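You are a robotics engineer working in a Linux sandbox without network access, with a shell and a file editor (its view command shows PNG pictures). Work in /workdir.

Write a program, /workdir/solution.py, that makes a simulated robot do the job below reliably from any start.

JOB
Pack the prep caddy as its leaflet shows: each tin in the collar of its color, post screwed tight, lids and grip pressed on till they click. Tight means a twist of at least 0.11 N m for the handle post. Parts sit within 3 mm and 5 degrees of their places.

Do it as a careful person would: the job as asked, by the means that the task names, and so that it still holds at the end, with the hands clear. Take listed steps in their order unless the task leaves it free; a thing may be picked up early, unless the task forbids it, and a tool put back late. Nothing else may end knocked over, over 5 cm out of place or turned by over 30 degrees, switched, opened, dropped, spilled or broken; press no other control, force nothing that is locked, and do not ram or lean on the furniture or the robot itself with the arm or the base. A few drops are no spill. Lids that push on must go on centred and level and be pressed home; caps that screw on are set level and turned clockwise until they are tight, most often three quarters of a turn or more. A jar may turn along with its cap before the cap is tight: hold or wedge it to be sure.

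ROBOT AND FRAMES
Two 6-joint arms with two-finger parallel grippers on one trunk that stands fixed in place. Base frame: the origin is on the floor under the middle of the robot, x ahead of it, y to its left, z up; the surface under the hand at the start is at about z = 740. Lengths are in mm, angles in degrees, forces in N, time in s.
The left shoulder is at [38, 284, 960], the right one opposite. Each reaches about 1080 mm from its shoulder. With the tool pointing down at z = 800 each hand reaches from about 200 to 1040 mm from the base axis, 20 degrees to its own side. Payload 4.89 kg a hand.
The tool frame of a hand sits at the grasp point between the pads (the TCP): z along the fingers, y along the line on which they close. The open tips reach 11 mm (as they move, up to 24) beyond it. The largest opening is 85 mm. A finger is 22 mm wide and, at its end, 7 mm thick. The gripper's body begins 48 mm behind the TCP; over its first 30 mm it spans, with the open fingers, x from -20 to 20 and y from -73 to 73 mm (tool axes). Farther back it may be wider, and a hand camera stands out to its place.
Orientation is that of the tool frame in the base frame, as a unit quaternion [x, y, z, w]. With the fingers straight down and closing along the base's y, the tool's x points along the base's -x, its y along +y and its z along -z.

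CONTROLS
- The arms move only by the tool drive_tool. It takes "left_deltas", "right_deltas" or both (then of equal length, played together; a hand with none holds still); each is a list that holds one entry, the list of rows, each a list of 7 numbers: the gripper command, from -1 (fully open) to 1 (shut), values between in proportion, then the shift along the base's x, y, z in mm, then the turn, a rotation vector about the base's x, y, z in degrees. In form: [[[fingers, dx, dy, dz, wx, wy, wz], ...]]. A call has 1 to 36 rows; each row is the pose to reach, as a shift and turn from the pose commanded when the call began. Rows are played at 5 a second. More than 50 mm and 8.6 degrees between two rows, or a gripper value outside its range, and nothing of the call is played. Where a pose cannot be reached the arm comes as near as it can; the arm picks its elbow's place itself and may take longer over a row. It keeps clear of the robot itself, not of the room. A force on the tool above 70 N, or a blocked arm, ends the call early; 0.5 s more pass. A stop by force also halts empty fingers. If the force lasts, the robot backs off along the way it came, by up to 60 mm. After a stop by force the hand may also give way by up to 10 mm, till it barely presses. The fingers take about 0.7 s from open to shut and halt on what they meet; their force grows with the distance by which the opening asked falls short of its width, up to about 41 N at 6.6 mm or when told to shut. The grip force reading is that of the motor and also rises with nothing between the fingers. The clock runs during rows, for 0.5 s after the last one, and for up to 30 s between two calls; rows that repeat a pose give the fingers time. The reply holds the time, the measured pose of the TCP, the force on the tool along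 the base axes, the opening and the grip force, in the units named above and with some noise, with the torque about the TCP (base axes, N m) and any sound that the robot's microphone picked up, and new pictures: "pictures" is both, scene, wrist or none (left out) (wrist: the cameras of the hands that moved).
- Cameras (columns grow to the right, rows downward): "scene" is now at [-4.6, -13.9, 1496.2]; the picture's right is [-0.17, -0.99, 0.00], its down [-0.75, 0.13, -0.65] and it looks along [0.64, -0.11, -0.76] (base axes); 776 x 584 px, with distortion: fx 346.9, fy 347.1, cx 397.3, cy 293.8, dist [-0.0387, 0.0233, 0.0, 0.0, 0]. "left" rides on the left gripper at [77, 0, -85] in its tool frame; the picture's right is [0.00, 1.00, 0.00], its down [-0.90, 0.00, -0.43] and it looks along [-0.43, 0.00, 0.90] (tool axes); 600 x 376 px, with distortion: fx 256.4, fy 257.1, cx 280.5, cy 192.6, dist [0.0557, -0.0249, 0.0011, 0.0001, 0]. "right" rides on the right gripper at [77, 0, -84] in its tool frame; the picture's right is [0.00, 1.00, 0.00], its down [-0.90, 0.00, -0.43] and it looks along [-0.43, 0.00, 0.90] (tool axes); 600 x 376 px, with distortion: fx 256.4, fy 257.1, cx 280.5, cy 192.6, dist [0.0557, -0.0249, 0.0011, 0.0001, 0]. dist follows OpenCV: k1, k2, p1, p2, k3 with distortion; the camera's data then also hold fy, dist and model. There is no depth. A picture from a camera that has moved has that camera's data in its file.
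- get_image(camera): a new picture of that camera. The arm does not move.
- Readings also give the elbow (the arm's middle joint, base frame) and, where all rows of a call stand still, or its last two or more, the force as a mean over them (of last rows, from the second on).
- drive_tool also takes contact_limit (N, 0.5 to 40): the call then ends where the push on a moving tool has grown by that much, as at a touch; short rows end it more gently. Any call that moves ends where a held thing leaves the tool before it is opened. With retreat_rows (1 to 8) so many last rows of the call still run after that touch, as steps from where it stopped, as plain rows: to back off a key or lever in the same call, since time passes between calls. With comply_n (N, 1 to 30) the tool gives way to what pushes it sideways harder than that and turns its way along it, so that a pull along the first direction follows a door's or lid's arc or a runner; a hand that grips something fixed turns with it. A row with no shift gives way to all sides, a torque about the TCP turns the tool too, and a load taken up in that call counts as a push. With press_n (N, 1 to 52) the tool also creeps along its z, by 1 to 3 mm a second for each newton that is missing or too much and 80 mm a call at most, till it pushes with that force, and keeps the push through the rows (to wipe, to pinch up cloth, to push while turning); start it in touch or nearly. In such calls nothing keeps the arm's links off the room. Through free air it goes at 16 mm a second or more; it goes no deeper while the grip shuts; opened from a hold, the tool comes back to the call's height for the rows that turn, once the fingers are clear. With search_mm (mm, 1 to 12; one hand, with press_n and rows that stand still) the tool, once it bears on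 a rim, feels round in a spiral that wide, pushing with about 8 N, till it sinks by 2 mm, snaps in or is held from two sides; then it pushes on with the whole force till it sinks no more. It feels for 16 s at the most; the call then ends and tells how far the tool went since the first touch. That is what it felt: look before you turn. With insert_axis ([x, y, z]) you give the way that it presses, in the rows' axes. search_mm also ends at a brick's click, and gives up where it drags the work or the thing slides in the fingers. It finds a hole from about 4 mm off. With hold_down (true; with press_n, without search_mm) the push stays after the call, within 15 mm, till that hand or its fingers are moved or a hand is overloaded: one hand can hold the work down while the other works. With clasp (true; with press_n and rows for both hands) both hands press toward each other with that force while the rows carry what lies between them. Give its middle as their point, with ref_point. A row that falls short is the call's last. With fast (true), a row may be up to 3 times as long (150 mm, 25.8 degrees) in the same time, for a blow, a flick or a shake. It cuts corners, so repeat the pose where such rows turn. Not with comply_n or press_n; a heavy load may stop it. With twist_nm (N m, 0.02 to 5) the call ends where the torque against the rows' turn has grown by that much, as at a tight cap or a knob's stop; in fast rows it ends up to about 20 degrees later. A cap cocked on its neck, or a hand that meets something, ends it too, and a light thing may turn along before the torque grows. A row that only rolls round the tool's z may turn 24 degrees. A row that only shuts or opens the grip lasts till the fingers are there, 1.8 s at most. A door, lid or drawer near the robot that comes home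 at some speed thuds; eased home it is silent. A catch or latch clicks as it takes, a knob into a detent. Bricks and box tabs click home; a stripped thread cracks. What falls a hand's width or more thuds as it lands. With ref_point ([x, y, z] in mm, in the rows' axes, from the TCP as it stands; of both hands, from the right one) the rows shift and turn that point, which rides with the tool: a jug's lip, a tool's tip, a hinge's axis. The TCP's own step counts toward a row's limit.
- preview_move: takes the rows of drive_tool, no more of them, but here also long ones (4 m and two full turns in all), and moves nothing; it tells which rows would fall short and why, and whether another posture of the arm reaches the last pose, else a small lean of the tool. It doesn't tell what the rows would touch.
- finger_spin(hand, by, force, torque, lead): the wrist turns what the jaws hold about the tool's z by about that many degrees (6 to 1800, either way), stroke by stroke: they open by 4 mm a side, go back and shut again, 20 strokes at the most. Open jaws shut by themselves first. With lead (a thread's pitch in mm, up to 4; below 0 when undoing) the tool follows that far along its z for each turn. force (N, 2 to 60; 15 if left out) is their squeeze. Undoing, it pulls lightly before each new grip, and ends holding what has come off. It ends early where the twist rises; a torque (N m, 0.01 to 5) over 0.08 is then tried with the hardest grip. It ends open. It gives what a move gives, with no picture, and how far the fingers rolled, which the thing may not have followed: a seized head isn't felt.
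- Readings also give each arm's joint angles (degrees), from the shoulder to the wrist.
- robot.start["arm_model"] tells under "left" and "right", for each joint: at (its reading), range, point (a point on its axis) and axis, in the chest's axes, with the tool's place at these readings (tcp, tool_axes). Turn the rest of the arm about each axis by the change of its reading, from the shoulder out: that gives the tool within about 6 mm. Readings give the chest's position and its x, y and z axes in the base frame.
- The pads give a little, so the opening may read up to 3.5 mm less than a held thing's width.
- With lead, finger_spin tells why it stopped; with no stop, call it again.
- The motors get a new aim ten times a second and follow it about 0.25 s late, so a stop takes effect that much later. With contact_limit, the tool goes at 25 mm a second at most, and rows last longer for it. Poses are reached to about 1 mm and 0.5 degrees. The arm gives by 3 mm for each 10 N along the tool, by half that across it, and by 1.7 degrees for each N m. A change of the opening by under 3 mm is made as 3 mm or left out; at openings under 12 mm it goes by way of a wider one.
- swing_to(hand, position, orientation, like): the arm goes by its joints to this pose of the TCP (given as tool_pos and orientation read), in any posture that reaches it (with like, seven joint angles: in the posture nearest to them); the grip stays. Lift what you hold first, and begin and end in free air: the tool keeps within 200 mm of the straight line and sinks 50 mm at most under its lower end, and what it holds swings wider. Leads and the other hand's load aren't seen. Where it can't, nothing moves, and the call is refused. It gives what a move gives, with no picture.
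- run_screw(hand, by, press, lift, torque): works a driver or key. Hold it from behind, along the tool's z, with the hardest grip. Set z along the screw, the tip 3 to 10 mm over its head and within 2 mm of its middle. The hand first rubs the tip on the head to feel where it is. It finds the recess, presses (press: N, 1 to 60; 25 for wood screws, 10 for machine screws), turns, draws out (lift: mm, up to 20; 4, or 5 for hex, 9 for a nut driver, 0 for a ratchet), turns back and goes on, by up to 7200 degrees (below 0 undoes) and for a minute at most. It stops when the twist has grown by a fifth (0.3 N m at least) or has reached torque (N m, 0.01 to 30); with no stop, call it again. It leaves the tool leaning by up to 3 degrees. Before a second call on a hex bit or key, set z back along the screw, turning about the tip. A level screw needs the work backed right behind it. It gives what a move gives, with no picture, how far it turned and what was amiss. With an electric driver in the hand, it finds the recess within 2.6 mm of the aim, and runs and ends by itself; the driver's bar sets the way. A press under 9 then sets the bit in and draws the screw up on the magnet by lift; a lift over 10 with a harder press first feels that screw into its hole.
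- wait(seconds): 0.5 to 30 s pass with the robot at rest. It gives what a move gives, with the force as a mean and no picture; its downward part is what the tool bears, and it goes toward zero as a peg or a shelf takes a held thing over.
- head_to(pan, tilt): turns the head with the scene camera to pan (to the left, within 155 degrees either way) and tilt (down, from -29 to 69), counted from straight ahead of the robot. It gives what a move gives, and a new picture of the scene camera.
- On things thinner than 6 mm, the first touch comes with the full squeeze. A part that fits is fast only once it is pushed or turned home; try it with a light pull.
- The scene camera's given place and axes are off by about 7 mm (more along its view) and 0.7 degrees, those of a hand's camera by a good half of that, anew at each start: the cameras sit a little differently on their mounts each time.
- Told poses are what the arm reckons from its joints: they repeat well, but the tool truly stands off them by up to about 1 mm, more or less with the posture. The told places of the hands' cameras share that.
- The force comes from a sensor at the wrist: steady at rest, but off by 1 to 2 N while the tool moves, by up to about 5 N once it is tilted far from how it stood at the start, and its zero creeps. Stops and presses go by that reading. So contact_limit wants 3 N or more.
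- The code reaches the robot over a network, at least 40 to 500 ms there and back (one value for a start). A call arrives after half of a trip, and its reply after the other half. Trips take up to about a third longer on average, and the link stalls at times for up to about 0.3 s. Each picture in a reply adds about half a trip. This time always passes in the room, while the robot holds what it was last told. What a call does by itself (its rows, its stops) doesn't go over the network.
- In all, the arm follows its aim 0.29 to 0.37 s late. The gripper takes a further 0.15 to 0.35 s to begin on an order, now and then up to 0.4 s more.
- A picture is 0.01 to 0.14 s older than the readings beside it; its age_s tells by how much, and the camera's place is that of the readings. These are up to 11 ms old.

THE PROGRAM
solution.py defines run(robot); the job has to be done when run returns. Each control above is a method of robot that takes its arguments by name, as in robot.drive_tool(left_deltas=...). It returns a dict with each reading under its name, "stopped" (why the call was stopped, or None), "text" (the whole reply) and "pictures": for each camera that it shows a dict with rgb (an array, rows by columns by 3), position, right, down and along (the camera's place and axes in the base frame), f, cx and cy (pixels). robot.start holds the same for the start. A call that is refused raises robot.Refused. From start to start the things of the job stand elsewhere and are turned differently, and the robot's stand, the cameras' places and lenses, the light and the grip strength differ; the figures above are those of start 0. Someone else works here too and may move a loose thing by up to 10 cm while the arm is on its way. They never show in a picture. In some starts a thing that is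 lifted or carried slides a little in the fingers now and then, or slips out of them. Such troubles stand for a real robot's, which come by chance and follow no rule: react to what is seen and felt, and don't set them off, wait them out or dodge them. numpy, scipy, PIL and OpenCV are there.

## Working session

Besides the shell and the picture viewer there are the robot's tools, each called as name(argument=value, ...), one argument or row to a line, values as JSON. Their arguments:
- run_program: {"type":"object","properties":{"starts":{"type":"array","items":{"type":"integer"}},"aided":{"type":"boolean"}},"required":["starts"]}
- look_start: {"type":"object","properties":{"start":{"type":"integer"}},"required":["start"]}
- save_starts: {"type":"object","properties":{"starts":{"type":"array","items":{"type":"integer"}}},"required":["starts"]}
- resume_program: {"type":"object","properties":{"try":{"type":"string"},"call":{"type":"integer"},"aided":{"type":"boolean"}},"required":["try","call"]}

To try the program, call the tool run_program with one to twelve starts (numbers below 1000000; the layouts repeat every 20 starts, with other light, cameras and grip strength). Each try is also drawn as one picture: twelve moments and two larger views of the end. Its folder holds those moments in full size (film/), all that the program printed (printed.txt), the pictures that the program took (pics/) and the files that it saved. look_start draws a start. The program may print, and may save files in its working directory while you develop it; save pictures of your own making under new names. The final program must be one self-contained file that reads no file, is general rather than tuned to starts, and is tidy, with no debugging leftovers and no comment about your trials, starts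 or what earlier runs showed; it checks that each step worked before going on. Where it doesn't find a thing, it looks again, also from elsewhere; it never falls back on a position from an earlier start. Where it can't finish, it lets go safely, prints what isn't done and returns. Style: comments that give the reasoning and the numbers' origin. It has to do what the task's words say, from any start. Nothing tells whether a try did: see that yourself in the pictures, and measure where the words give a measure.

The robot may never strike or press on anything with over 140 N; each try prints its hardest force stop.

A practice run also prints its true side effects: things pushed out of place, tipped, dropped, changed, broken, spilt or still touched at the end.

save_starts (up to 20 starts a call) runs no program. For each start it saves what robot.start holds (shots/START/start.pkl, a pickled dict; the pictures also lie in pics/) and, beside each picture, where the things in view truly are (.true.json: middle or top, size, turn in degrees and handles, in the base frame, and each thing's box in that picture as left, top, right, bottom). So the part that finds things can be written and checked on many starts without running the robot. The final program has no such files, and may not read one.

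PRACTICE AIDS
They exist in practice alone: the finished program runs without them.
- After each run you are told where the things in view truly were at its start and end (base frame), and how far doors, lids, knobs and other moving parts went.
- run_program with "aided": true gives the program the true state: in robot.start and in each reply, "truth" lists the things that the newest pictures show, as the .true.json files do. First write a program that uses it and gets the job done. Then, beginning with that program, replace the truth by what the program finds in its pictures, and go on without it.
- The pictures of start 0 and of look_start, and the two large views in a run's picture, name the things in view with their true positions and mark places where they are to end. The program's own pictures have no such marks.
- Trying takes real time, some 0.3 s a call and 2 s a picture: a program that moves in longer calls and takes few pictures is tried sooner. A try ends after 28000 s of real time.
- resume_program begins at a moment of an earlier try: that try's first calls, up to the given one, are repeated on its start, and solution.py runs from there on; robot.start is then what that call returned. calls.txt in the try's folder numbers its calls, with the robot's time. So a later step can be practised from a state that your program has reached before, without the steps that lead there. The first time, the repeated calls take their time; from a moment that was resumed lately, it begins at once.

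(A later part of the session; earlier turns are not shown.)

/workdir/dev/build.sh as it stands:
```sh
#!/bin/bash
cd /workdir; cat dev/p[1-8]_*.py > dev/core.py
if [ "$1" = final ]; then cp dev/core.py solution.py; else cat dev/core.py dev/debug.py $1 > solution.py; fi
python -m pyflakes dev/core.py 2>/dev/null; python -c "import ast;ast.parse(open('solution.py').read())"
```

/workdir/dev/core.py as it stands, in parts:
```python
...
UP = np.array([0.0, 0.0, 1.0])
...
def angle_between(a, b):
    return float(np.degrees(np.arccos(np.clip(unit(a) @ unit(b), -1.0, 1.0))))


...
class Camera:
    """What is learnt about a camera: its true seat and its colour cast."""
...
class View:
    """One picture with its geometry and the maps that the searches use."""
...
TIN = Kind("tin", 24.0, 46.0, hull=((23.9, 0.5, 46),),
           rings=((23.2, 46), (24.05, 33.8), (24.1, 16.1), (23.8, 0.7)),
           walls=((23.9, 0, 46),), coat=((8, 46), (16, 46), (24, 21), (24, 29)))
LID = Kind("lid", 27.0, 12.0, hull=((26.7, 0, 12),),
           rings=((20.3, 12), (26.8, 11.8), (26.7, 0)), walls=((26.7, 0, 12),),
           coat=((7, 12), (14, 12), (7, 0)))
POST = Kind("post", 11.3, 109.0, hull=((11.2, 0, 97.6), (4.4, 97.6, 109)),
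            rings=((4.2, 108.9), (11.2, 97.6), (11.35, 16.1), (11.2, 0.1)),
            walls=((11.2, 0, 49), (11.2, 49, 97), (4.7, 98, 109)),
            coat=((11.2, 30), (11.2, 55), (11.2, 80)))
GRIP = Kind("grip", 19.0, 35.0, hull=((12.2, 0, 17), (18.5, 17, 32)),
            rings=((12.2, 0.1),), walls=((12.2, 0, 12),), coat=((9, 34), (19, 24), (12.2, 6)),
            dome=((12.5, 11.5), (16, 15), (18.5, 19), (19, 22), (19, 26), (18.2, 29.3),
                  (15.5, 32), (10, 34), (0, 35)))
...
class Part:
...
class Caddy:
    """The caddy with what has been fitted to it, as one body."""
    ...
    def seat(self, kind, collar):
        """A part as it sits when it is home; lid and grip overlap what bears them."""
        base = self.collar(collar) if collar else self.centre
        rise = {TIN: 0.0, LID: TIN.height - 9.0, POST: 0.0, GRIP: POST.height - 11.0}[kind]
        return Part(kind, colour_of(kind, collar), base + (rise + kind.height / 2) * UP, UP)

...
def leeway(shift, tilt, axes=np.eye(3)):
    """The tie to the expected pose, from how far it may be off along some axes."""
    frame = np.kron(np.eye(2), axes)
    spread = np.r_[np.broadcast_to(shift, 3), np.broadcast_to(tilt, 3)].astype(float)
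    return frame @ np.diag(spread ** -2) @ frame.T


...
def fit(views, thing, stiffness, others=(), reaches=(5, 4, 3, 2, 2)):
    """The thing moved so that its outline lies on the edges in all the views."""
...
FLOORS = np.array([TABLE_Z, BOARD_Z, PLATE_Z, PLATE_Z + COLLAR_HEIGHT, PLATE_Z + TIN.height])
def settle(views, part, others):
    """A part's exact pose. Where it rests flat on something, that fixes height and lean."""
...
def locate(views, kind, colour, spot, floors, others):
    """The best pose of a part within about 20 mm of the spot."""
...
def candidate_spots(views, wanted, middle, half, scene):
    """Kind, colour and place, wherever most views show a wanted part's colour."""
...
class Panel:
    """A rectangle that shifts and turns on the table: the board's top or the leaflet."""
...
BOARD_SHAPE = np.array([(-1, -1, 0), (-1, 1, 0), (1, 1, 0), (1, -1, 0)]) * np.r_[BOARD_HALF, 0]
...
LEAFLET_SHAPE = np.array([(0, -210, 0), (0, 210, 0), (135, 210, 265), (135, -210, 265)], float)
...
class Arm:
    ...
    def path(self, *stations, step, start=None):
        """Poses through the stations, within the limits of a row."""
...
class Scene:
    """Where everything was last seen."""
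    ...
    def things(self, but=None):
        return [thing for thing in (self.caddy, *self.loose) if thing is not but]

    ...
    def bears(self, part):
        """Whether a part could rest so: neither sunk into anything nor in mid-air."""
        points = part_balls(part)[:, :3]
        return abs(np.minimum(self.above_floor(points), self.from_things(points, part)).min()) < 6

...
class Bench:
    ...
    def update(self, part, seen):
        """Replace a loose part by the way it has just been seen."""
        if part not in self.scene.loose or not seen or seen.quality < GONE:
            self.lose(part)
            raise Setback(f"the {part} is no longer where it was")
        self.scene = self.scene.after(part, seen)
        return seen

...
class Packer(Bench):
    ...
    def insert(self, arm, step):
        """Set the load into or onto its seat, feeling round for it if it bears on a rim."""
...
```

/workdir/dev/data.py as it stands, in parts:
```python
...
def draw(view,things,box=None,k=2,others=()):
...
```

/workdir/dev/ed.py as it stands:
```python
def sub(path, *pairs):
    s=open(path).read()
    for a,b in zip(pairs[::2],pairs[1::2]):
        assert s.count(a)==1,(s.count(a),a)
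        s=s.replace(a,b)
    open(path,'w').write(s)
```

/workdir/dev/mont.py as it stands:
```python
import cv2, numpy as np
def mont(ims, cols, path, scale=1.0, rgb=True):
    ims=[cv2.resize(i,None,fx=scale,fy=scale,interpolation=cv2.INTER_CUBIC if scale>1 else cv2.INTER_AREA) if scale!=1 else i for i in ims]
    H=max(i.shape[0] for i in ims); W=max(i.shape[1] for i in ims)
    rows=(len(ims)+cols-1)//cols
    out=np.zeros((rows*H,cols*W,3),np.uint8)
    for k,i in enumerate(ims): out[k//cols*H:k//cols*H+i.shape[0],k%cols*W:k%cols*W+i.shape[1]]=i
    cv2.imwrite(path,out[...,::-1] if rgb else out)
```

```bash
cd /workdir && cat > dev/debug.py <<'E'


# ======== development logging (not in the final file)
import pickle as _pk, time as _tm, traceback as _tb, copy as _cp
np.set_printoptions(precision=1, suppress=True, linewidth=200)
_L = open('log.txt', 'w'); _V = []; _S = {'n': 0, 'P': None, 't': 0, 'truth': None}
def _log(*a): print(f"[{_S['n']} {_S['t']:.0f}s]", *a, file=_L, flush=True)
def _p(p): return 'None' if p is None else f"{p}{p.centre} t{p.tilt:.1f}@{np.degrees(np.arctan2(p.axis[1], p.axis[0])):.0f} q{p.quality:.2f}"
def _R(R): return f"lean{angle_between(R[:,2],-UP):.0f} yaw{np.degrees(np.arctan2(-R[0,1],R[1,1])):.0f}"
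def _t(p): return p and (p.kind.name, p.colour, p.centre, p.axis, p.quality)
class _Rob:
    def __init__(s, r): s._r = r; s.start = r.start; s.Refused = r.Refused
    def __getattr__(s, k):
        f = getattr(s._r, k)
        def g(**kw):
            r = f(**kw); _S['n'] += 1; _S['t'] = r.get('time_s', _S['t']); _S['last'] = r
            h = kw.get('hand') or ('left' if 'left_deltas' in kw else 'right')
            opt = {a: b for a, b in kw.items() if 'deltas' not in a and a != 'insert_axis'}
            if k in ('drive_tool', 'finger_spin'):
                x = [l for l in r['text'].split('\n') if not l.startswith(('time_s', 'left_', 'right_', 'chest', 'head p')) and 'mean' not in l]
                x = ' | '.join(x).replace('the force on the tool changed by as much as was asked', 'TOUCH')
                if 'TOUCH' in x: x = 'TOUCH ' + str(r.get('heard') or '')
                if opt or x: _log('    ', h[0], opt, r[h + '_tool_pos'], 'F', r[h + '_ft_force'], 'gap', r[h + '_finger_gap'], x[:330])
            return r
        return g
def _wrap(o, name, after=None, before=None):
    f = getattr(o, name) if not isinstance(o, dict) else o[name]
    def g(*a, **k):
        if before: before(*a, **k)
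        r = f(*a, **k)
        if after: after(r, *a, **k)
        return r
    if isinstance(o, dict): o[name] = g
    else: setattr(o, name, g)
def _look(v, arm):
    sc = _S['P'].scene; pic = {k: x for k, x in _S['last']['pictures'][arm.name].items() if k != 'rgb'}
    _V.append(dict(n=_S['n'], cam=arm.name, pic=pic, tool=v.tool, seat=arm.camera.seat.copy(), cast=arm.camera.cast.copy(), truth=_S['last'].get('truth'),
                   load=_t(arm.load), loose=[_t(p) for p in sc.loose], caddy=(sc.caddy.centre, sc.caddy.yaw, [(k.name, c) for k, c in sc.caddy.fitted]),
                   board=(sc.board.centre, sc.board.yaw), leaflet=(sc.leaflet.centre, sc.leaflet.yaw), pins=list(sc.pins),
                   where=[f.name for f in _tb.extract_stack() if f.name != 'g'][-4:-1]))
_wrap(Arm, 'look', _look)
_wrap(globals(), 'calibrate', lambda r, v, c: _log('cal', len(v), r.centre, round(r.yaw, 1), round(r.quality, 2), v[0].camera.seat, 'from', c.centre, round(c.quality, 2)))
_wrap(globals(), 'find_parts', lambda r, v, w, *a: _log('found', len(r), 'of', len(w), 'in', len(v), '; '.join(map(_p, r))))
_wrap(Bench, 'set_up', lambda r, s: _log('board', s.scene.board.centre, 'leaflet', s.scene.leaflet.centre, round(s.scene.leaflet.quality, 2)))
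_wrap(Bench, 'update', before=lambda s, a, b: _log('  seen', _p(b), 'd', b and b.centre - a.centre))
_wrap(Bench, 'lose', before=lambda s, p: _log('  LOSE', _p(p)))
_wrap(Bench, 'follow_caddy', lambda r, s, *a: _log('  caddy', s.scene.caddy.centre, round(s.scene.caddy.yaw, 1), round(s.scene.caddy.quality, 2)))
_wrap(Packer, 'choose', lambda r, s, k: _log('STEP', r[0][0].name, r[0][1], _p(r[1])))
_wrap(Packer, 'plan', lambda r, s, p, seat: _log('  plan', r.arm.name, _R(r.axes), 'gap', r.gap, 'cost', round(r.cost), '' if r.goal is seat else 'RESTAGE ' + _p(r.goal)))
_wrap(Packer, 'measure_load', before=lambda s, arm, v: _S.update(old=arm.in_hand),
      after=lambda r, s, arm, v: _log('  load', _p(arm.load), 'slid', arm.in_hand.centre - _S['old'].centre, round(angle_between(arm.in_hand.axis, _S['old'].axis), 1), 'gap', arm.gap))
_wrap(Packer, 'lower', lambda r, *a: _log('  proud', round(r, 1)))
_wrap(Packer, '__init__', lambda r, s, *a: _S.update(P=s))
_wrap(Setback, '__init__', lambda r, s, *a: _log('  SETBACK', *a, [f.name for f in _tb.extract_stack() if f.name != 'g'][-5:-1]))
_run = run
def run(robot):
    t0 = _tm.process_time()
    try: _run(_Rob(robot))
    except Exception: _log(_tb.format_exc()); print('CRASH', _tb.format_exc()[-400:])
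    _pk.dump(_V, open('views.pkl', 'wb')); _log('END cpu', round(_tm.process_time() - t0), 'pics', len(_V))
E
dev/build.sh
```

```text
(no output)
```

run_program(
  starts=[40],
  aided=true,
)

```text
start 40: the program ran to its end; ended at 1036 s after 451 calls; force stops 0; side effects: none; picture: runs/005_start40/film.png
truly, at the start (base frame, mm): tin of diced onion middle [542.0, 223.0, 775.0], turned 20.0 degrees; tin of diced poblano middle [649.0, 117.0, 775.0], turned 137.0 degrees; tin of diced chile middle [623.0, 195.0, 775.0], turned -90.0 degrees; tin of white beans middle [756.0, 285.0, 775.0], turned -37.0 degrees; tin of minced garlic middle [553.0, 125.0, 775.0], turned -90.0 degrees; window lid middle [468.0, -233.0, 754.0], turned 174.0 degrees; window lid middle [474.0, -369.0, 755.0], turned -16.0 degrees; window lid middle [623.0, -280.0, 758.0], turned -90.0 degrees; window lid middle [558.0, -428.0, 754.0], turned 82.0 degrees; window lid middle [671.0, -365.0, 758.0], turned -34.0 degrees; handle post middle [708.0, -205.0, 806.0], turned -90.0 degrees; ball grip middle [713.0, -270.0, 769.0], turned -90.0 degrees; prep caddy middle [623.0, -45.0, 767.0], turned -90.0 degrees; bamboo prep board middle [623.0, -45.0, 752.0], turned -90.0 degrees; caddy leaflet middle [883.0, -30.0, 873.0], turned -90.0 degrees
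truly, at the end (base frame, mm): tin of diced onion middle [557.0, -45.0, 791.0], turned 19.0 degrees; tin of diced poblano middle [603.0, -108.0, 791.0], turned 137.0 degrees; tin of diced chile middle [676.0, -84.0, 791.0], turned -89.0 degrees; tin of white beans middle [676.0, -6.0, 791.0], turned -38.0 degrees; tin of minced garlic middle [603.0, 18.0, 791.0], turned -90.0 degrees; window lid middle [468.0, -233.0, 754.0], turned 174.0 degrees; window lid middle [474.0, -369.0, 755.0], turned -16.0 degrees; window lid middle [623.0, -280.0, 758.0], turned -90.0 degrees; window lid middle [558.0, -428.0, 754.0], turned 82.0 degrees; window lid middle [671.0, -365.0, 758.0], turned -34.0 degrees; handle post middle [708.0, -205.0, 806.0], turned -90.0 degrees; ball grip middle [713.0, -270.0, 769.0], turned -90.0 degrees
Setback: the yellow tin doesn't sit in its place.
Setback: it slipped out of the fingers.
Setback: a tin is nowhere to be seen.
Setback: a tin is nowhere to be seen.
Setback: a tin is nowhere to be seen.
Setback: a tin is nowhere to be seen.
Gave up, as a tin is nowhere to be seen.
Not done: the tin of the red collar.
Not done: the tin of the yellow collar.
Not done: the lid of the purple collar.
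Not done: the lid of the green collar.
Not done: the lid of the red collar.
Not done: the lid of the white collar.
Not done: the lid of the yellow collar.
Not done: the post.
Not done: the grip.
```

```bash
cd /workdir; cut -c1-260 runs/005_start40/log.txt | head -90
```

```text
[1 3s]      r {} [419.8, -430.3, 1009.8] F [0.2, 0.0, 0.3] gap 85.3 right joints allow a turn about the tool's z of: [190.0, -150.0]
[2 6s]      l {} [420.2, 429.2, 1009.7] F [0.0, -0.5, 0.1] gap 85.3 left joints allow a turn about the tool's z of: [150.0, -190.0]
[4 12s]      r {} [627.6, -39.9, 930.3] F [-0.2, -0.3, 0.0] gap 85.3 right joints allow a turn about the tool's z of: [150.0, -190.0]
[6 16s]      r {} [628.0, -40.0, 885.3] F [0.0, -0.1, 0.4] gap 85.3 right joints allow a turn about the tool's z of: [230.0, -110.0]
[8 24s]      r {} [627.5, -40.0, 885.4] F [0.3, 0.1, -0.1] gap 85.3 right joints allow a turn about the tool's z of: [70.0, -270.0]
[9 25s]      r {} [627.5, -40.0, 885.4] F [0.0, 0.1, 0.1] gap 85.3 right joints allow a turn about the tool's z of: [70.0, -270.0]
[11 29s]      r {} [627.3, -40.0, 825.2] F [0.4, 0.2, 0.6] gap 85.3 right joints allow a turn about the tool's z of: [150.0, -190.0]
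[13 33s]      r {} [592.9, -40.1, 842.4] F [1.4, -0.4, 0.6] gap 85.3 right joints allow a turn about the tool's z of: [150.0, -200.0]
[15 37s]      r {} [660.3, -40.3, 859.1] F [-1.4, -0.1, 0.2] gap 85.3 right joints allow a turn about the tool's z of: [150.0, -190.0]
[16 37s] cal 6 [623.3 -44.2 768. ] 180.1 0.78 [  8.7  -2.3 -11.    0.   -0.2  -0.2] from [627.5 -40.  768. ] 0.41
[17 41s]      r {} [766.4, -232.4, 951.9] F [0.0, 0.1, -0.1] gap 85.3 right joints allow a turn about the tool's z of: [170.0, -180.0]
[19 44s]      r {} [626.3, -232.3, 952.1] F [0.3, -0.2, 0.1] gap 85.3 right joints allow a turn about the tool's z of: [170.0, -180.0]
[21 46s]      r {} [486.1, -232.2, 952.0] F [0.1, 0.2, 0.2] gap 85.3 right joints allow a turn about the tool's z of: [160.0, -180.0]
[23 49s]      r {} [486.4, -402.2, 951.9] F [0.1, 0.3, 0.4] gap 85.3 right joints allow a turn about the tool's z of: [190.0, -160.0]
[25 51s]      r {} [626.4, -402.5, 951.6] F [0.0, 0.0, 0.0] gap 85.3 right joints allow a turn about the tool's z of: [180.0, -160.0]
[27 54s]      r {} [766.1, -401.8, 952.0] F [-0.5, -0.3, 0.0] gap 85.3 right joints allow a turn about the tool's z of: [180.0, -160.0]
[29 58s]      r {} [420.2, -429.9, 1010.1] F [0.4, 0.0, 0.4] gap 85.3 right joints allow a turn about the tool's z of: [190.0, -150.0]
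[30 63s]      l {} [623.0, -44.3, 930.0] F [-0.1, 0.2, 0.2] gap 85.3 left joints allow a turn about the tool's z of: [200.0, -140.0]
[32 67s]      l {} [623.2, -44.3, 884.7] F [-0.2, -0.1, 0.8] gap 85.3 left joints allow a turn about the tool's z of: [280.0, -60.0]
[34 75s]      l {} [623.3, -44.4, 885.1] F [-0.3, -0.2, 0.0] gap 85.3 left joints allow a turn about the tool's z of: [120.0, -220.0]
[36 79s]      l {} [623.7, -44.7, 825.0] F [-0.2, -0.9, 0.4] gap 85.3 left joints allow a turn about the tool's z of: [200.0, -140.0]
[38 83s]      l {} [588.4, -44.3, 842.3] F [-0.6, 0.4, -0.5] gap 85.3 left joints allow a turn about the tool's z of: [200.0, -140.0]
[40 87s]      l {} [656.4, -44.2, 859.1] F [0.5, -0.8, 1.6] gap 85.3 left joints allow a turn about the tool's z of: [190.0, -150.0]
[41 87s] cal 6 [623.2 -45.3 768. ] 180.0 0.8 [ 3.4  0.9 -6.8  0.2 -0.5 -0.1] from [623.3 -44.2 768. ] 0.78
[42 91s]      l {} [766.3, 148.2, 952.1] F [0.2, -0.3, 0.5] gap 85.3 left joints allow a turn about the tool's z of: [180.0, -160.0]
[44 93s]      l {} [625.9, 147.8, 952.1] F [-0.1, -0.2, 0.2] gap 85.3 left joints allow a turn about the tool's z of: [180.0, -160.0]
[46 96s]      l {} [486.1, 147.8, 951.9] F [0.1, 0.0, 0.1] gap 85.3 left joints allow a turn about the tool's z of: [190.0, -150.0]
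[48 99s]      l {} [486.7, 317.7, 952.0] F [-0.5, -1.0, 0.1] gap 85.3 left joints allow a turn about the tool's z of: [170.0, -180.0]
[50 101s]      l {} [626.0, 317.9, 952.1] F [0.0, -0.3, 0.3] gap 85.3 left joints allow a turn about the tool's z of: [170.0, -170.0]
[52 104s]      l {} [765.9, 317.9, 952.3] F [0.1, -0.6, 0.8] gap 85.3 left joints allow a turn about the tool's z of: [170.0, -170.0]
[53 104s] found 12 of 12 in 14 red tin[622.9 194.9 775. ] t0.0@-140 q0.74; grip[ 713.4 -269.4  769.5] t0.0@150 q0.72; green tin[648.8 116.8 775. ] t0.0@62 q0.71; post[ 707.7 -204.9  806.5] t0.0@-177 q0.69; white tin[756.  284.8 775. ] t0.0@-52 q0.64; lid[ 475.
[53 104s] board [621.8 -46.9 752. ] leaflet [788.5 -30.4 740. ] 0.79
[53 104s] STEP tin yellow yellow tin[553.1 124.8 775. ] t0.0@-4 q0.62
[54 128s]      l {} [552.9, 124.3, 914.8] F [-0.4, -0.2, 0.2] gap 85.3 left joints allow a turn about the tool's z of: [190.0, -150.0]
[55 128s]   seen yellow tin[552.9 124.6 775. ] t0.0@-8 q0.67 d [-0.1 -0.2 -0. ]
[55 128s]   plan left lean0 yaw-0 gap 70.0 cost 14 
[56 130s]      l {} [552.9, 124.4, 914.8] F [-0.7, -0.1, 0.1] gap 70.5 left joints allow a turn about the tool's z of: [190.0, -150.0]
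[57 132s]      l {} [552.6, 124.4, 826.9] F [0.2, -0.1, 0.5] gap 70.5 left joints allow a turn about the tool's z of: [190.0, -150.0]
[58 132s]   seen yellow tin[552.9 124.8 775. ] t0.0@-18 q0.72 d [-0.   0.2 -0. ]
[59 134s]      l {} [552.8, 125.4, 820.9] F [0.2, -0.1, 0.1] gap 70.5 left joints allow a turn about the tool's z of: [190.0, -150.0]
[60 137s]      l {'contact_limit': 5.0} [552.8, 124.9, 793.2] F [-0.2, -0.5, 1.0] gap 70.5 left joints allow a turn about the tool's z of: [190.0, -150.0]
[61 140s]      l {} [552.8, 124.7, 793.4] F [-0.1, -0.1, 0.8] gap 48.1 left joints allow a turn about the tool's z of: [190.0, -150.0]
[62 141s]      l {} [553.2, 125.1, 823.2] F [-0.3, -0.7, -0.6] gap 48.1 left joints allow a turn about the tool's z of: [190.0, -150.0]
[63 144s]      l {} [602.8, 17.1, 835.5] F [0.0, -0.4, -0.3] gap 48.1 left joints allow a turn about the tool's z of: [200.0, -150.0]
[64 144s]   load yellow tin[603.2  16.7 816.5] t0.3@-158 q0.79 slid [-0.3 -0.4  0.6] 0.3 gap 48.1
[64 144s]   caddy [623.1 -45.4 768. ] 180.0 0.84
[65 146s]      l {} [602.6, 17.8, 825.9] F [0.0, -0.5, 0.0] gap 48.1 left joints allow a turn about the tool's z of: [200.0, -150.0]
[66 149s]      l {'contact_limit': 5.0} [602.5, 17.6, 809.3] F [0.0, -0.9, 1.1] gap 48.1 TOUCH 
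[66 149s]   proud -0.7
[67 150s]      l {} [602.5, 17.6, 809.4] F [0.3, -1.2, 0.8] gap 58.8 left joints allow a turn about the tool's z of: [200.0, -150.0]
[68 152s]      l {} [602.6, 17.7, 854.9] F [0.1, -0.9, 0.1] gap 58.8 left joints allow a turn about the tool's z of: [200.0, -150.0]
[69 152s]   caddy [623.2 -45.1 768. ] 180.0 0.82
[69 152s]   SETBACK the yellow tin doesn't sit in its place ['run', 'pack', 'advance', 'fit_load']
[70 154s]      l {} [602.6, 17.7, 854.9] F [0.3, -0.9, -0.1] gap 68.9 left joints allow a turn about the tool's z of: [200.0, -150.0]
[71 155s]      l {} [602.5, 17.8, 899.3] F [0.6, -0.1, 0.0] gap 68.9 left joints allow a turn about the tool's z of: [200.0, -150.0]
[72 159s]      l {} [590.3, -17.2, 928.4] F [-0.7, -0.6, 0.6] gap 68.9 left joints allow a turn about the tool's z of: [270.0, -70.0]
[74 166s]      l {} [589.9, 52.9, 927.9] F [0.3, -0.8, 0.9] gap 68.9 left joints allow a turn about the tool's z of: [120.0, -220.0]
[76 170s]      l {} [602.9, 18.4, 952.1] F [0.2, -0.3, 0.6] gap 68.9 left joints allow a turn about the tool's z of: [200.0, -150.0]
[77 170s] found 0 of 1 in 3 
[78 178s]      l {} [419.6, 429.2, 1009.9] F [-0.2, -0.5, 0.7] gap 68.9 left joints allow a turn about the tool's z of: [150.0, -190.0]
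[80 183s]      l {} [472.9, 174.0, 928.2] F [-0.7, -0.3, -0.1] gap 68.9 left joints allow a turn about the tool's z of: [260.0, -80.0]
[82 190s]      l {} [473.2, 243.8, 927.8] F [-0.6, -0.1, 0.3] gap 68.9 left joints allow a turn about the tool's z of: [100.0, -240.0]
[84 194s]      l {} [486.3, 209.3, 951.9] F [-0.2, 0.0, 0.2] gap 68.9 left joints allow a turn about the tool's z of: [180.0, -160.0]
[85 194s] found 0 of 1 in 3 
[86 198s]      l {} [419.9, 429.9, 1010.1] F [-0.2, -0.9, 0.1] gap 68.9 left joints allow a turn about the tool's z of: [150.0, -190.0]
[87 202s]      r {} [605.3, -434.1, 928.4] F [-0.4, 0.1, -0.3] gap 85.3 right joints allow a turn about the tool's z of: [260.0, -80.0]
[89 208s]      r {} [605.4, -363.5, 927.9] F [0.7, -0.7, 0.7] gap 85.3 right joints allow a turn about the tool's z of: [100.0, -240.0]
[91 212s]      r {} [618.3, -399.2, 951.9] F [0.1, -0.2, 0.0] gap 85.3 right joints allow a turn about the tool's z of: [180.0, -160.0]
[92 212s] found 0 of 1 in 3 
[93 216s]      r {} [419.8, -430.1, 1010.3] F [0.1, 0.0, -0.2] gap 85.3 right joints allow a turn about the tool's z of: [190.0, -150.0]
[94 220s]      l {} [692.9, 278.3, 928.0] F [-0.7, -0.5, -0.3] gap 68.9 left joints allow a turn about the tool's z of: [250.0, -100.0]
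[96 226s]      l {} [692.8, 348.5, 928.0] F [-0.6, 0.1, 0.5] gap 68.9 left joints allow a turn about the tool's z of: [90.0, -250.0]
[98 230s]      l {} [705.5, 312.8, 951.9] F [-0.2, -0.7, 0.6] gap 68.9 left joints allow a turn about the tool's z of: [170.0, -170.0]
[99 230s] found 0 of 1 in 3 
[100 234s]      l {} [420.0, 430.1, 1010.2] F [-0.4, -0.5, 0.4] gap 68.9 left joints allow a turn about the tool's z of: [150.0, -190.0]
[101 238s]      r {} [761.9, -236.4, 952.2] F [-0.2, -0.4, 0.4] gap 85.3 right joints allow a turn about the tool's z of: [170.0, -180.0]
[103 241s]      r {} [622.1, -236.6, 952.3] F [0.4, -0.4, -0.1] gap 85.3 right joints allow a turn about the tool's z of: [170.0, -180.0]
[105 244s]      r {} [482.0, -237.2, 952.2] F [0.4, -0.2, -0.1] gap 85.3 right joints allow a turn about the tool's z of: [160.0, -180.0]
[107 246s]      r {} [482.3, -407.1, 952.1] F [0.0, 0.0, 0.1] gap 85.3 right joints allow a turn about the tool's z of: [190.0, -150.0]
[109 249s]      r {} [621.6, -406.5, 951.7] F [-0.4, -0.3, -0.1] gap 85.3 right joints allow a turn about the tool's z of: [180.0, -160.0]
[111 251s]      r {} [761.7, -407.0, 952.1] F [-0.5, -0.5, 0.0] gap 85.3 right joints allow a turn about the tool's z of: [180.0, -160.0]
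[113 255s]      r {} [419.7, -430.2, 1010.2] F [0.3, -0.3, 0.2] gap 85.3 right joints allow a turn about the tool's z of: [190.0, -150.0]
[114 260s]      l {} [761.6, 143.1, 952.4] F [0.1, 0.2, -0.4] gap 68.9 left joints allow a turn about the tool's z of: [180.0, -160.0]
[116 262s]      l {} [622.1, 143.4, 952.2] F [0.1, -0.6, 0.3] gap 68.9 left joints allow a turn about the tool's z of: [190.0, -160.0]
[118 265s]      l {} [481.8, 143.0, 951.8] F [-0.3, -0.2, 0.5] gap 68.9 left joints allow a turn about the tool's z of: [190.0, -150.0]
[120 268s]      l {} [481.7, 313.0, 951.9] F [-0.3, -0.8, 0.3] gap 68.9 left joints allow a turn about the tool's z of: [170.0, -170.0]
[122 270s]      l {} [622.0, 312.9, 951.6] F [-0.6, 0.1, 0.2] gap 68.9 left joints allow a turn about the tool's z of: [170.0, -170.0]
[124 273s]      l {} [761.7, 312.8, 951.7] F [-0.5, -0.6, 0.8] gap 68.9 left joints allow a turn about the tool's z of: [170.0, -170.0]
[125 273s] found 0 of 1 in 12 
[125 273s] STEP tin white white tin[756.  284.8 775. ] t0.0@-52 q0.64
```

```bash
cd /workdir && sed -i "s/and 'mean' not in l\]/and 'mean' not in l and 'joints allow' not in l]/" dev/debug.py && cat >> dev/data.py <<'E'
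KINDS={k.name:k for k in (TIN,LID,POST,GRIP)}
def mkpart(t): return t and Part(KINDS[t[0]],*t[1:])
class Run:
    def __init__(s,pat):
        s.dir=sorted(glob.glob(f'runs/*{pat}'))[-1]; s.V={v['n']:v for v in pickle.load(open(s.dir+'/views.pkl','rb'))}
    def view(s,n):
        v=s.V[n]; cam=Camera(); cam.seat,cam.cast=v['seat'],v['cast']
        return View(dict(v['pic'],rgb=cv2.imread(f"{s.dir}/pics/{n:03d}_{v['cam']}.png")[...,::-1].copy()),cam,v['tool'])
    def scene(s,n):
        v=s.V[n]; c=v['caddy']; sc=Scene(Caddy(c[0],c[1],0,tuple((KINDS[k],x) for k,x in c[2])),Panel(BOARD_SHAPE,*v['board']),Panel(LEAFLET_SHAPE,*v['leaflet']))
        sc.loose=[mkpart(t) for t in v['loose']]; sc.pins=v['pins']; return sc
    def load(s,n): return mkpart(s.V[n]['load'])
def P(p): return 'None' if p is None else f"{p}{p.centre.round(1)} t{p.tilt:.1f}@{np.degrees(np.arctan2(p.axis[1], p.axis[0])):.0f} q{p.quality:.2f}"
E
cat > dev/t.py <<'E'
from data import *
r=Run('005_start40'); ims=[]
v=r.view(69); sc=r.scene(69); seat=sc.caddy.seat(TIN,'yellow')
seen=fit([v],seat,leeway((3,3,1),3),[sc.caddy]); print(P(seat),P(seen)); ims.append(draw(v,[seen],130,others=[sc.caddy]))
V=[r.view(n) for n in (73,75,77)]
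for k,c,sp in candidate_spots(V,[(TIN,'yellow')],seat.centre,(200,200),sc):
    p=locate(V,k,c,sp,FLOORS[1:],sc.things()); print(sp,P(p),p and sc.bears(p))
print(P(settle(V,seat,sc.things())))
ims.append(draw(V[2],[seat],130,others=[sc.caddy]))
mont(ims,2,'pics/t.png')
E
python dev/t.py; grep -v " {} " runs/005_start40/log.txt | sed -n '20,75p' | cut -c1-150 | sed 's/left joints.*//'
```

```text
[125 273s] found 0 of 1 in 12 
[125 273s] STEP tin white white tin[756.  284.8 775. ] t0.0@-52 q0.64
[127 279s]   seen white tin[756.1 284.8 775. ] t0.0@29 q0.63 d [ 0. -0.  0.]
[127 279s]   plan left lean0 yaw0 gap 70.0 cost 14 
[130 282s]   seen white tin[756.1 284.7 775. ] t0.0@-172 q0.66 d [ 0.  -0.1  0. ]
[132 287s]      l {'contact_limit': 5.0} [756.0, 284.7, 793.5] F [-0.3, 0.2, 0.0] gap 68.9 
[136 296s]   load white tin[676.3  -6.5 817. ] t0.4@-177 q0.72 slid [-0.1 -0.2 -0.2] 0.4 gap 47.6
[136 296s]   caddy [623.1 -45.4 768. ] 180.0 0.7
[138 301s]      l {'contact_limit': 5.0} [676.4, -6.7, 809.8] F [-0.3, 0.1, 0.9] gap 47.6 TOUCH 
[138 301s]   proud 0.3
[141 304s]   caddy [623.3 -45.4 768. ] 180.0 0.68
[141 304s] STEP tin purple purple tin[542.2 222.9 775. ] t0.0@-89 q0.56
[143 308s]   seen purple tin[541.9 222.4 775. ] t0.0@160 q0.41 d [-0.3 -0.4  0. ]
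[143 308s]   plan left lean0 yaw-0 gap 70.0 cost 14 
[146 312s]   seen purple tin[541.8 222.5 775. ] t0.0@-172 q0.57 d [-0.1  0.1 -0. ]
[148 317s]      l {'contact_limit': 5.0} [542.1, 222.2, 792.8] F [0.3, -0.7, -0.1] gap 70.5 
[152 326s]   load purple tin[557.7 -45.7 817.1] t0.4@-179 q0.82 slid [ 0.1 -0.3 -0. ] 0.4 gap 48.1
[152 326s]   caddy [623.1 -45.4 768. ] 180.0 0.74
[154 330s]      l {'contact_limit': 5.0} [557.1, -45.5, 808.9] F [-0.2, -0.5, 1.1] gap 48.1 TOUCH 
[154 330s]   proud 0.1
[157 333s]   caddy [622.9 -45.3 768. ] 180.0 0.74
[157 333s] STEP tin red red tin[622.9 194.9 775. ] t0.0@-140 q0.74
[159 337s]   seen red tin[623.  194.6 775. ] t0.0@-1 q0.71 d [ 0.1 -0.2  0. ]
[159 337s]   plan left lean0 yaw-15 gap 70.0 cost 15 
[162 341s]   seen red tin[623.  194.7 775. ] t0.0@-60 q0.78 d [-0.   0.1 -0. ]
[164 346s]      l {'contact_limit': 5.0} [623.3, 194.8, 793.3] F [-0.3, -0.4, 0.9] gap 70.7 
[167 355s]   SETBACK it slipped out of the fingers ['travel', 'move', 'play', 'take']
[176 379s] found 0 of 2 in 3 
[184 405s] found 0 of 2 in 3 
[190 422s] found 0 of 2 in 3 
[197 440s] found 0 of 2 in 3 
[203 455s] found 0 of 2 in 3 
[229 497s] found 0 of 2 in 12 
[229 497s] STEP tin green green tin[648.8 116.8 775. ] t0.0@62 q0.71
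[231 509s]   seen green tin[648.9 116.7 775. ] t0.0@-5 q0.73 d [ 0.1 -0.1  0. ]
[231 509s]   plan left lean0 yaw30 gap 70.0 cost 15 
[234 513s]   seen green tin[648.8 116.4 775. ] t0.0@-77 q0.79 d [-0.1 -0.2 -0. ]
[236 518s]      l {'contact_limit': 5.0} [648.7, 116.4, 792.7] F [-0.2, -0.3, 0.5] gap 70.5 
[240 527s]   load green tin[ 603.2 -108.1  816.3] t0.2@-137 q0.82 slid [-0.2  0.1  0.3] 0.2 gap 47.6
[240 527s]   caddy [622.8 -45.6 768. ] 180.2 0.69
[242 532s]      l {'contact_limit': 5.0} [602.8, -108.6, 809.0] F [-0.6, -0.4, 1.2] gap 47.6 TOUCH 
[242 532s]   proud -0.2
[245 535s]   caddy [622.8 -45.7 768. ] 180.2 0.65
[245 535s]   SETBACK a tin is nowhere to be seen ['run', 'pack', 'advance', 'choose']
[254 558s] found 0 of 2 in 3 
[260 578s] found 0 of 2 in 3 
[268 604s] found 0 of 2 in 3 
[274 620s] found 0 of 2 in 3 
[281 638s] found 0 of 2 in 3 
[287 653s] found 0 of 2 in 3 
[313 695s] found 0 of 2 in 12 
[313 695s]   SETBACK a tin is nowhere to be seen ['run', 'pack', 'advance', 'choose']
[321 722s] found 0 of 2 in 3 
[328 741s] found 0 of 2 in 3 
[336 768s] found 0 of 2 in 3 
[342 785s] found 0 of 2 in 3 [ WARN:0@0.380] global loadsave.cpp:275 findDecoder imread_('runs/005_start40/pics/069_left.png'): can't open/read file: check file path/integrity
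Traceback (most recent call last):
  File "/workdir/dev/t.py", line 3, in <module>
    v=r.view(69); sc=r.scene(69); seat=sc.caddy.seat(TIN,'yellow')
  File "/workdir/dev/data.py", line 34, in view
    return View(dict(v['pic'],rgb=cv2.imread(f"{s.dir}/pics/{n:03d}_{v['cam']}.png")[...,::-1].copy()),cam,v['tool'])
                                  ~~~~~~~~~~~~~~~~~~~~~~~~~~~~~~~~~~~~~~~~~~~~~~~~~~^^^^^^^^^^
TypeError: 'NoneType' object is not subscriptable
```

View /workdir/pics/t.png

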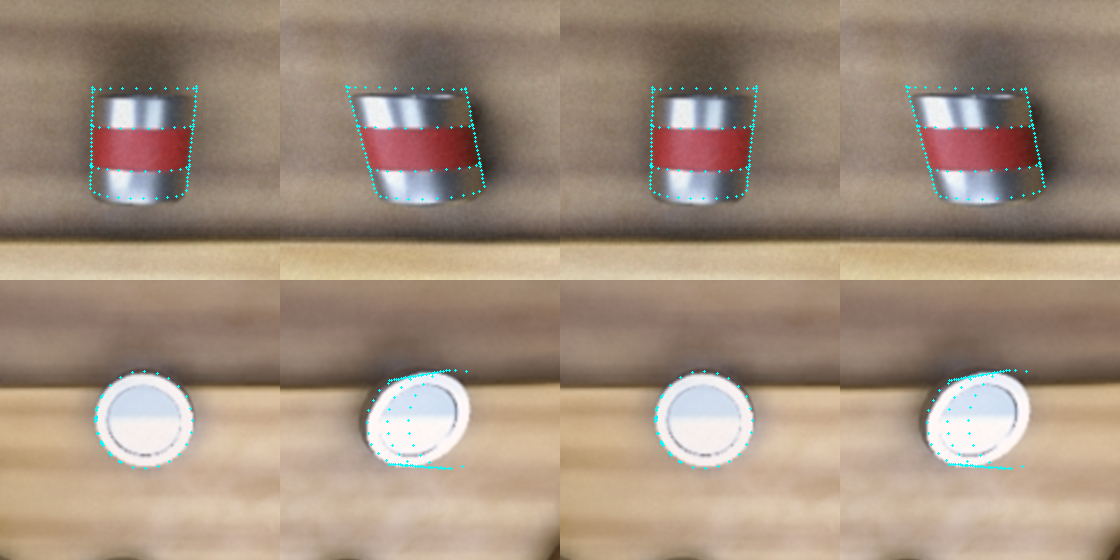

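```bash
cd /workdir && ls runs/005_start40 ; ls runs/005_start40/pics | grep png | tr '\n' ' '; grep -E "^\[16[5-9] " runs/005_start40/log.txt | cut -c1-330
```

```text
calls.txt
film
film.png
log.txt
pics
printed.txt
solution.py
views.pkl
000_left.png 000_right.png 000_scene.png 004_scene.png 006_right.png 009_right.png 013_right.png 016_right.png 018_right.png 021_right.png 023_right.png 026_right.png 028_right.png 031_right.png 033_right.png 036_right.png 040_left.png 042_left.png 045_left.png 047_left.png 050_left.png 052_left.png 055_left.png 057_left.png 060_left.png 062_left.png 065_left.png 067_left.png 070_left.png 073_left.png 080_left.png 086_left.png 091_left.png 094_left.png 096_left.png 099_scene.png 101_left.png 104_left.png 106_left.png 110_right.png 112_right.png 115_right.png 118_left.png 121_left.png 123_left.png 127_right.png 129_right.png 131_right.png 133_right.png 135_right.png 138_right.png 141_left.png 143_left.png 146_left.png 148_left.png 150_left.png 152_left.png 155_left.png 158_left.png 165_left.png 170_left.png 172_left.png 175_left.png 182_left.png 188_left.png 190_left.png 193_left.png 205_right.png 207_right.png 209_right.png 212_scene.png 214_right.png 216_right.png 218_right.png 221_right.png 223_right.png 225_right.png 228_left.png 231_left.png 233_left.png 235_left.png 237_left.png 239_left.png 243_right.png 245_right.png 247_right.png 249_right.png 251_right.png 253_right.png 257_left.png 259_left.png 261_left.png 263_left.png 265_left.png 267_left.png 269_left.png 273_left.png 279_left.png 284_left.png 290_right.png 292_right.png 294_right.png 297_right.png 299_right.png 301_right.png 303_scene.png 305_right.png 307_right.png 309_right.png 311_right.png 313_right.png 316_right.png 319_left.png 321_left.png 323_left.png 325_left.png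 327_left.png 330_left.png 333_right.png 335_right.png 337_right.png 339_right.png 341_right.png 343_right.png 346_left.png 348_left.png 350_left.png 353_left.png 355_left.png 357_left.png 361_left.png 363_left.png 365_left.png 369_right.png 371_right.png 373_right.png 375_scene.png 377_right.png 379_right.png 381_right.png 383_right.png 385_right.png 387_right.png 390_left.png 393_left.png 395_left.png 397_left.png 399_left.png 401_left.png 404_right.png 406_right.png 408_right.png 410_right.png 412_right.png 414_right.png 418_left.png 420_left.png 422_left.png 424_left.png 426_left.png 428_left.png 432_left.png 434_left.png 436_left.png 440_right.png 442_right.png 444_right.png 446_scene.png 448_right.png 450_right.png 452_right.png 454_right.png 456_right.png 458_right.png 461_left.png 463_left.png 466_left.png 468_left.png 470_left.png 472_left.png 475_right.png 477_right.png 479_right.png 481_right.png 483_right.png 485_right.png 488_left.png 490_left.png 492_left.png 495_left.png 497_left.png 499_left.png [165 348s]      l {} [623.3, 194.7, 793.4] F [-0.1, -0.4, 0.9] gap 47.6 left joints allow a turn about the tool's z of: [170.0, -180.0]
[166 350s]      l {} [623.3, 194.9, 822.7] F [-0.6, -0.1, -0.5] gap 47.6 left joints allow a turn about the tool's z of: [170.0, -180.0]
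[167 355s]      l {} [676.3, -84.3, 853.4] F [-0.2, 0.0, 0.7] gap 36.4 left joints allow a turn about the tool's z of: [190.0, -160.0] | stopped in row 23 (left hand): the held thing left the tool; the commanded pose is now the measured one
[167 355s]   SETBACK it slipped out of the fingers ['travel', 'move', 'play', 'take']
[168 357s]      l {} [676.3, -84.2, 852.9] F [-0.7, -0.2, 0.8] gap 46.3 left joints allow a turn about the tool's z of: [190.0, -160.0]
[169 359s]      l {} [676.2, -84.3, 898.6] F [-0.4, -0.6, -0.4] gap 46.3 left joints allow a turn about the tool's z of: [190.0, -160.0]
```

```bash
cd /workdir && python - <<'E'
import sys; sys.path.insert(0,'dev')
from ed import sub
sub('dev/data.py',"""'rb'))}
    def view""","""'rb'))}
        F=sorted((f for f in glob.glob(s.dir+'/pics/*.png') if 'scene' not in f and '/000_' not in f),key=lambda f:int(f.split('/')[-1].split('_')[0])); s.F=dict(zip(s.V,F))
    def view""","""cv2.imread(f"{s.dir}/pics/{n:03d}_{v['cam']}.png")""","cv2.imread(s.F[n])")
E
python dev/t.py
```

```text
yellow tin[602.7  17.4 791. ] t0.0@0 q0.00 yellow tin[600.   17.6 791.4] t8.2@-1 q0.67
[618.73  61.4  772.  ] yellow tin[606.2  41.7 782. ] t20.2@-158 q0.15 True
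[614.73 -26.6  772.  ] yellow tin[596.5 -27.9 843.5] t22.7@152 q0.11 False
yellow tin[601.   18.1 790.4] t8.5@-9 q0.59
```

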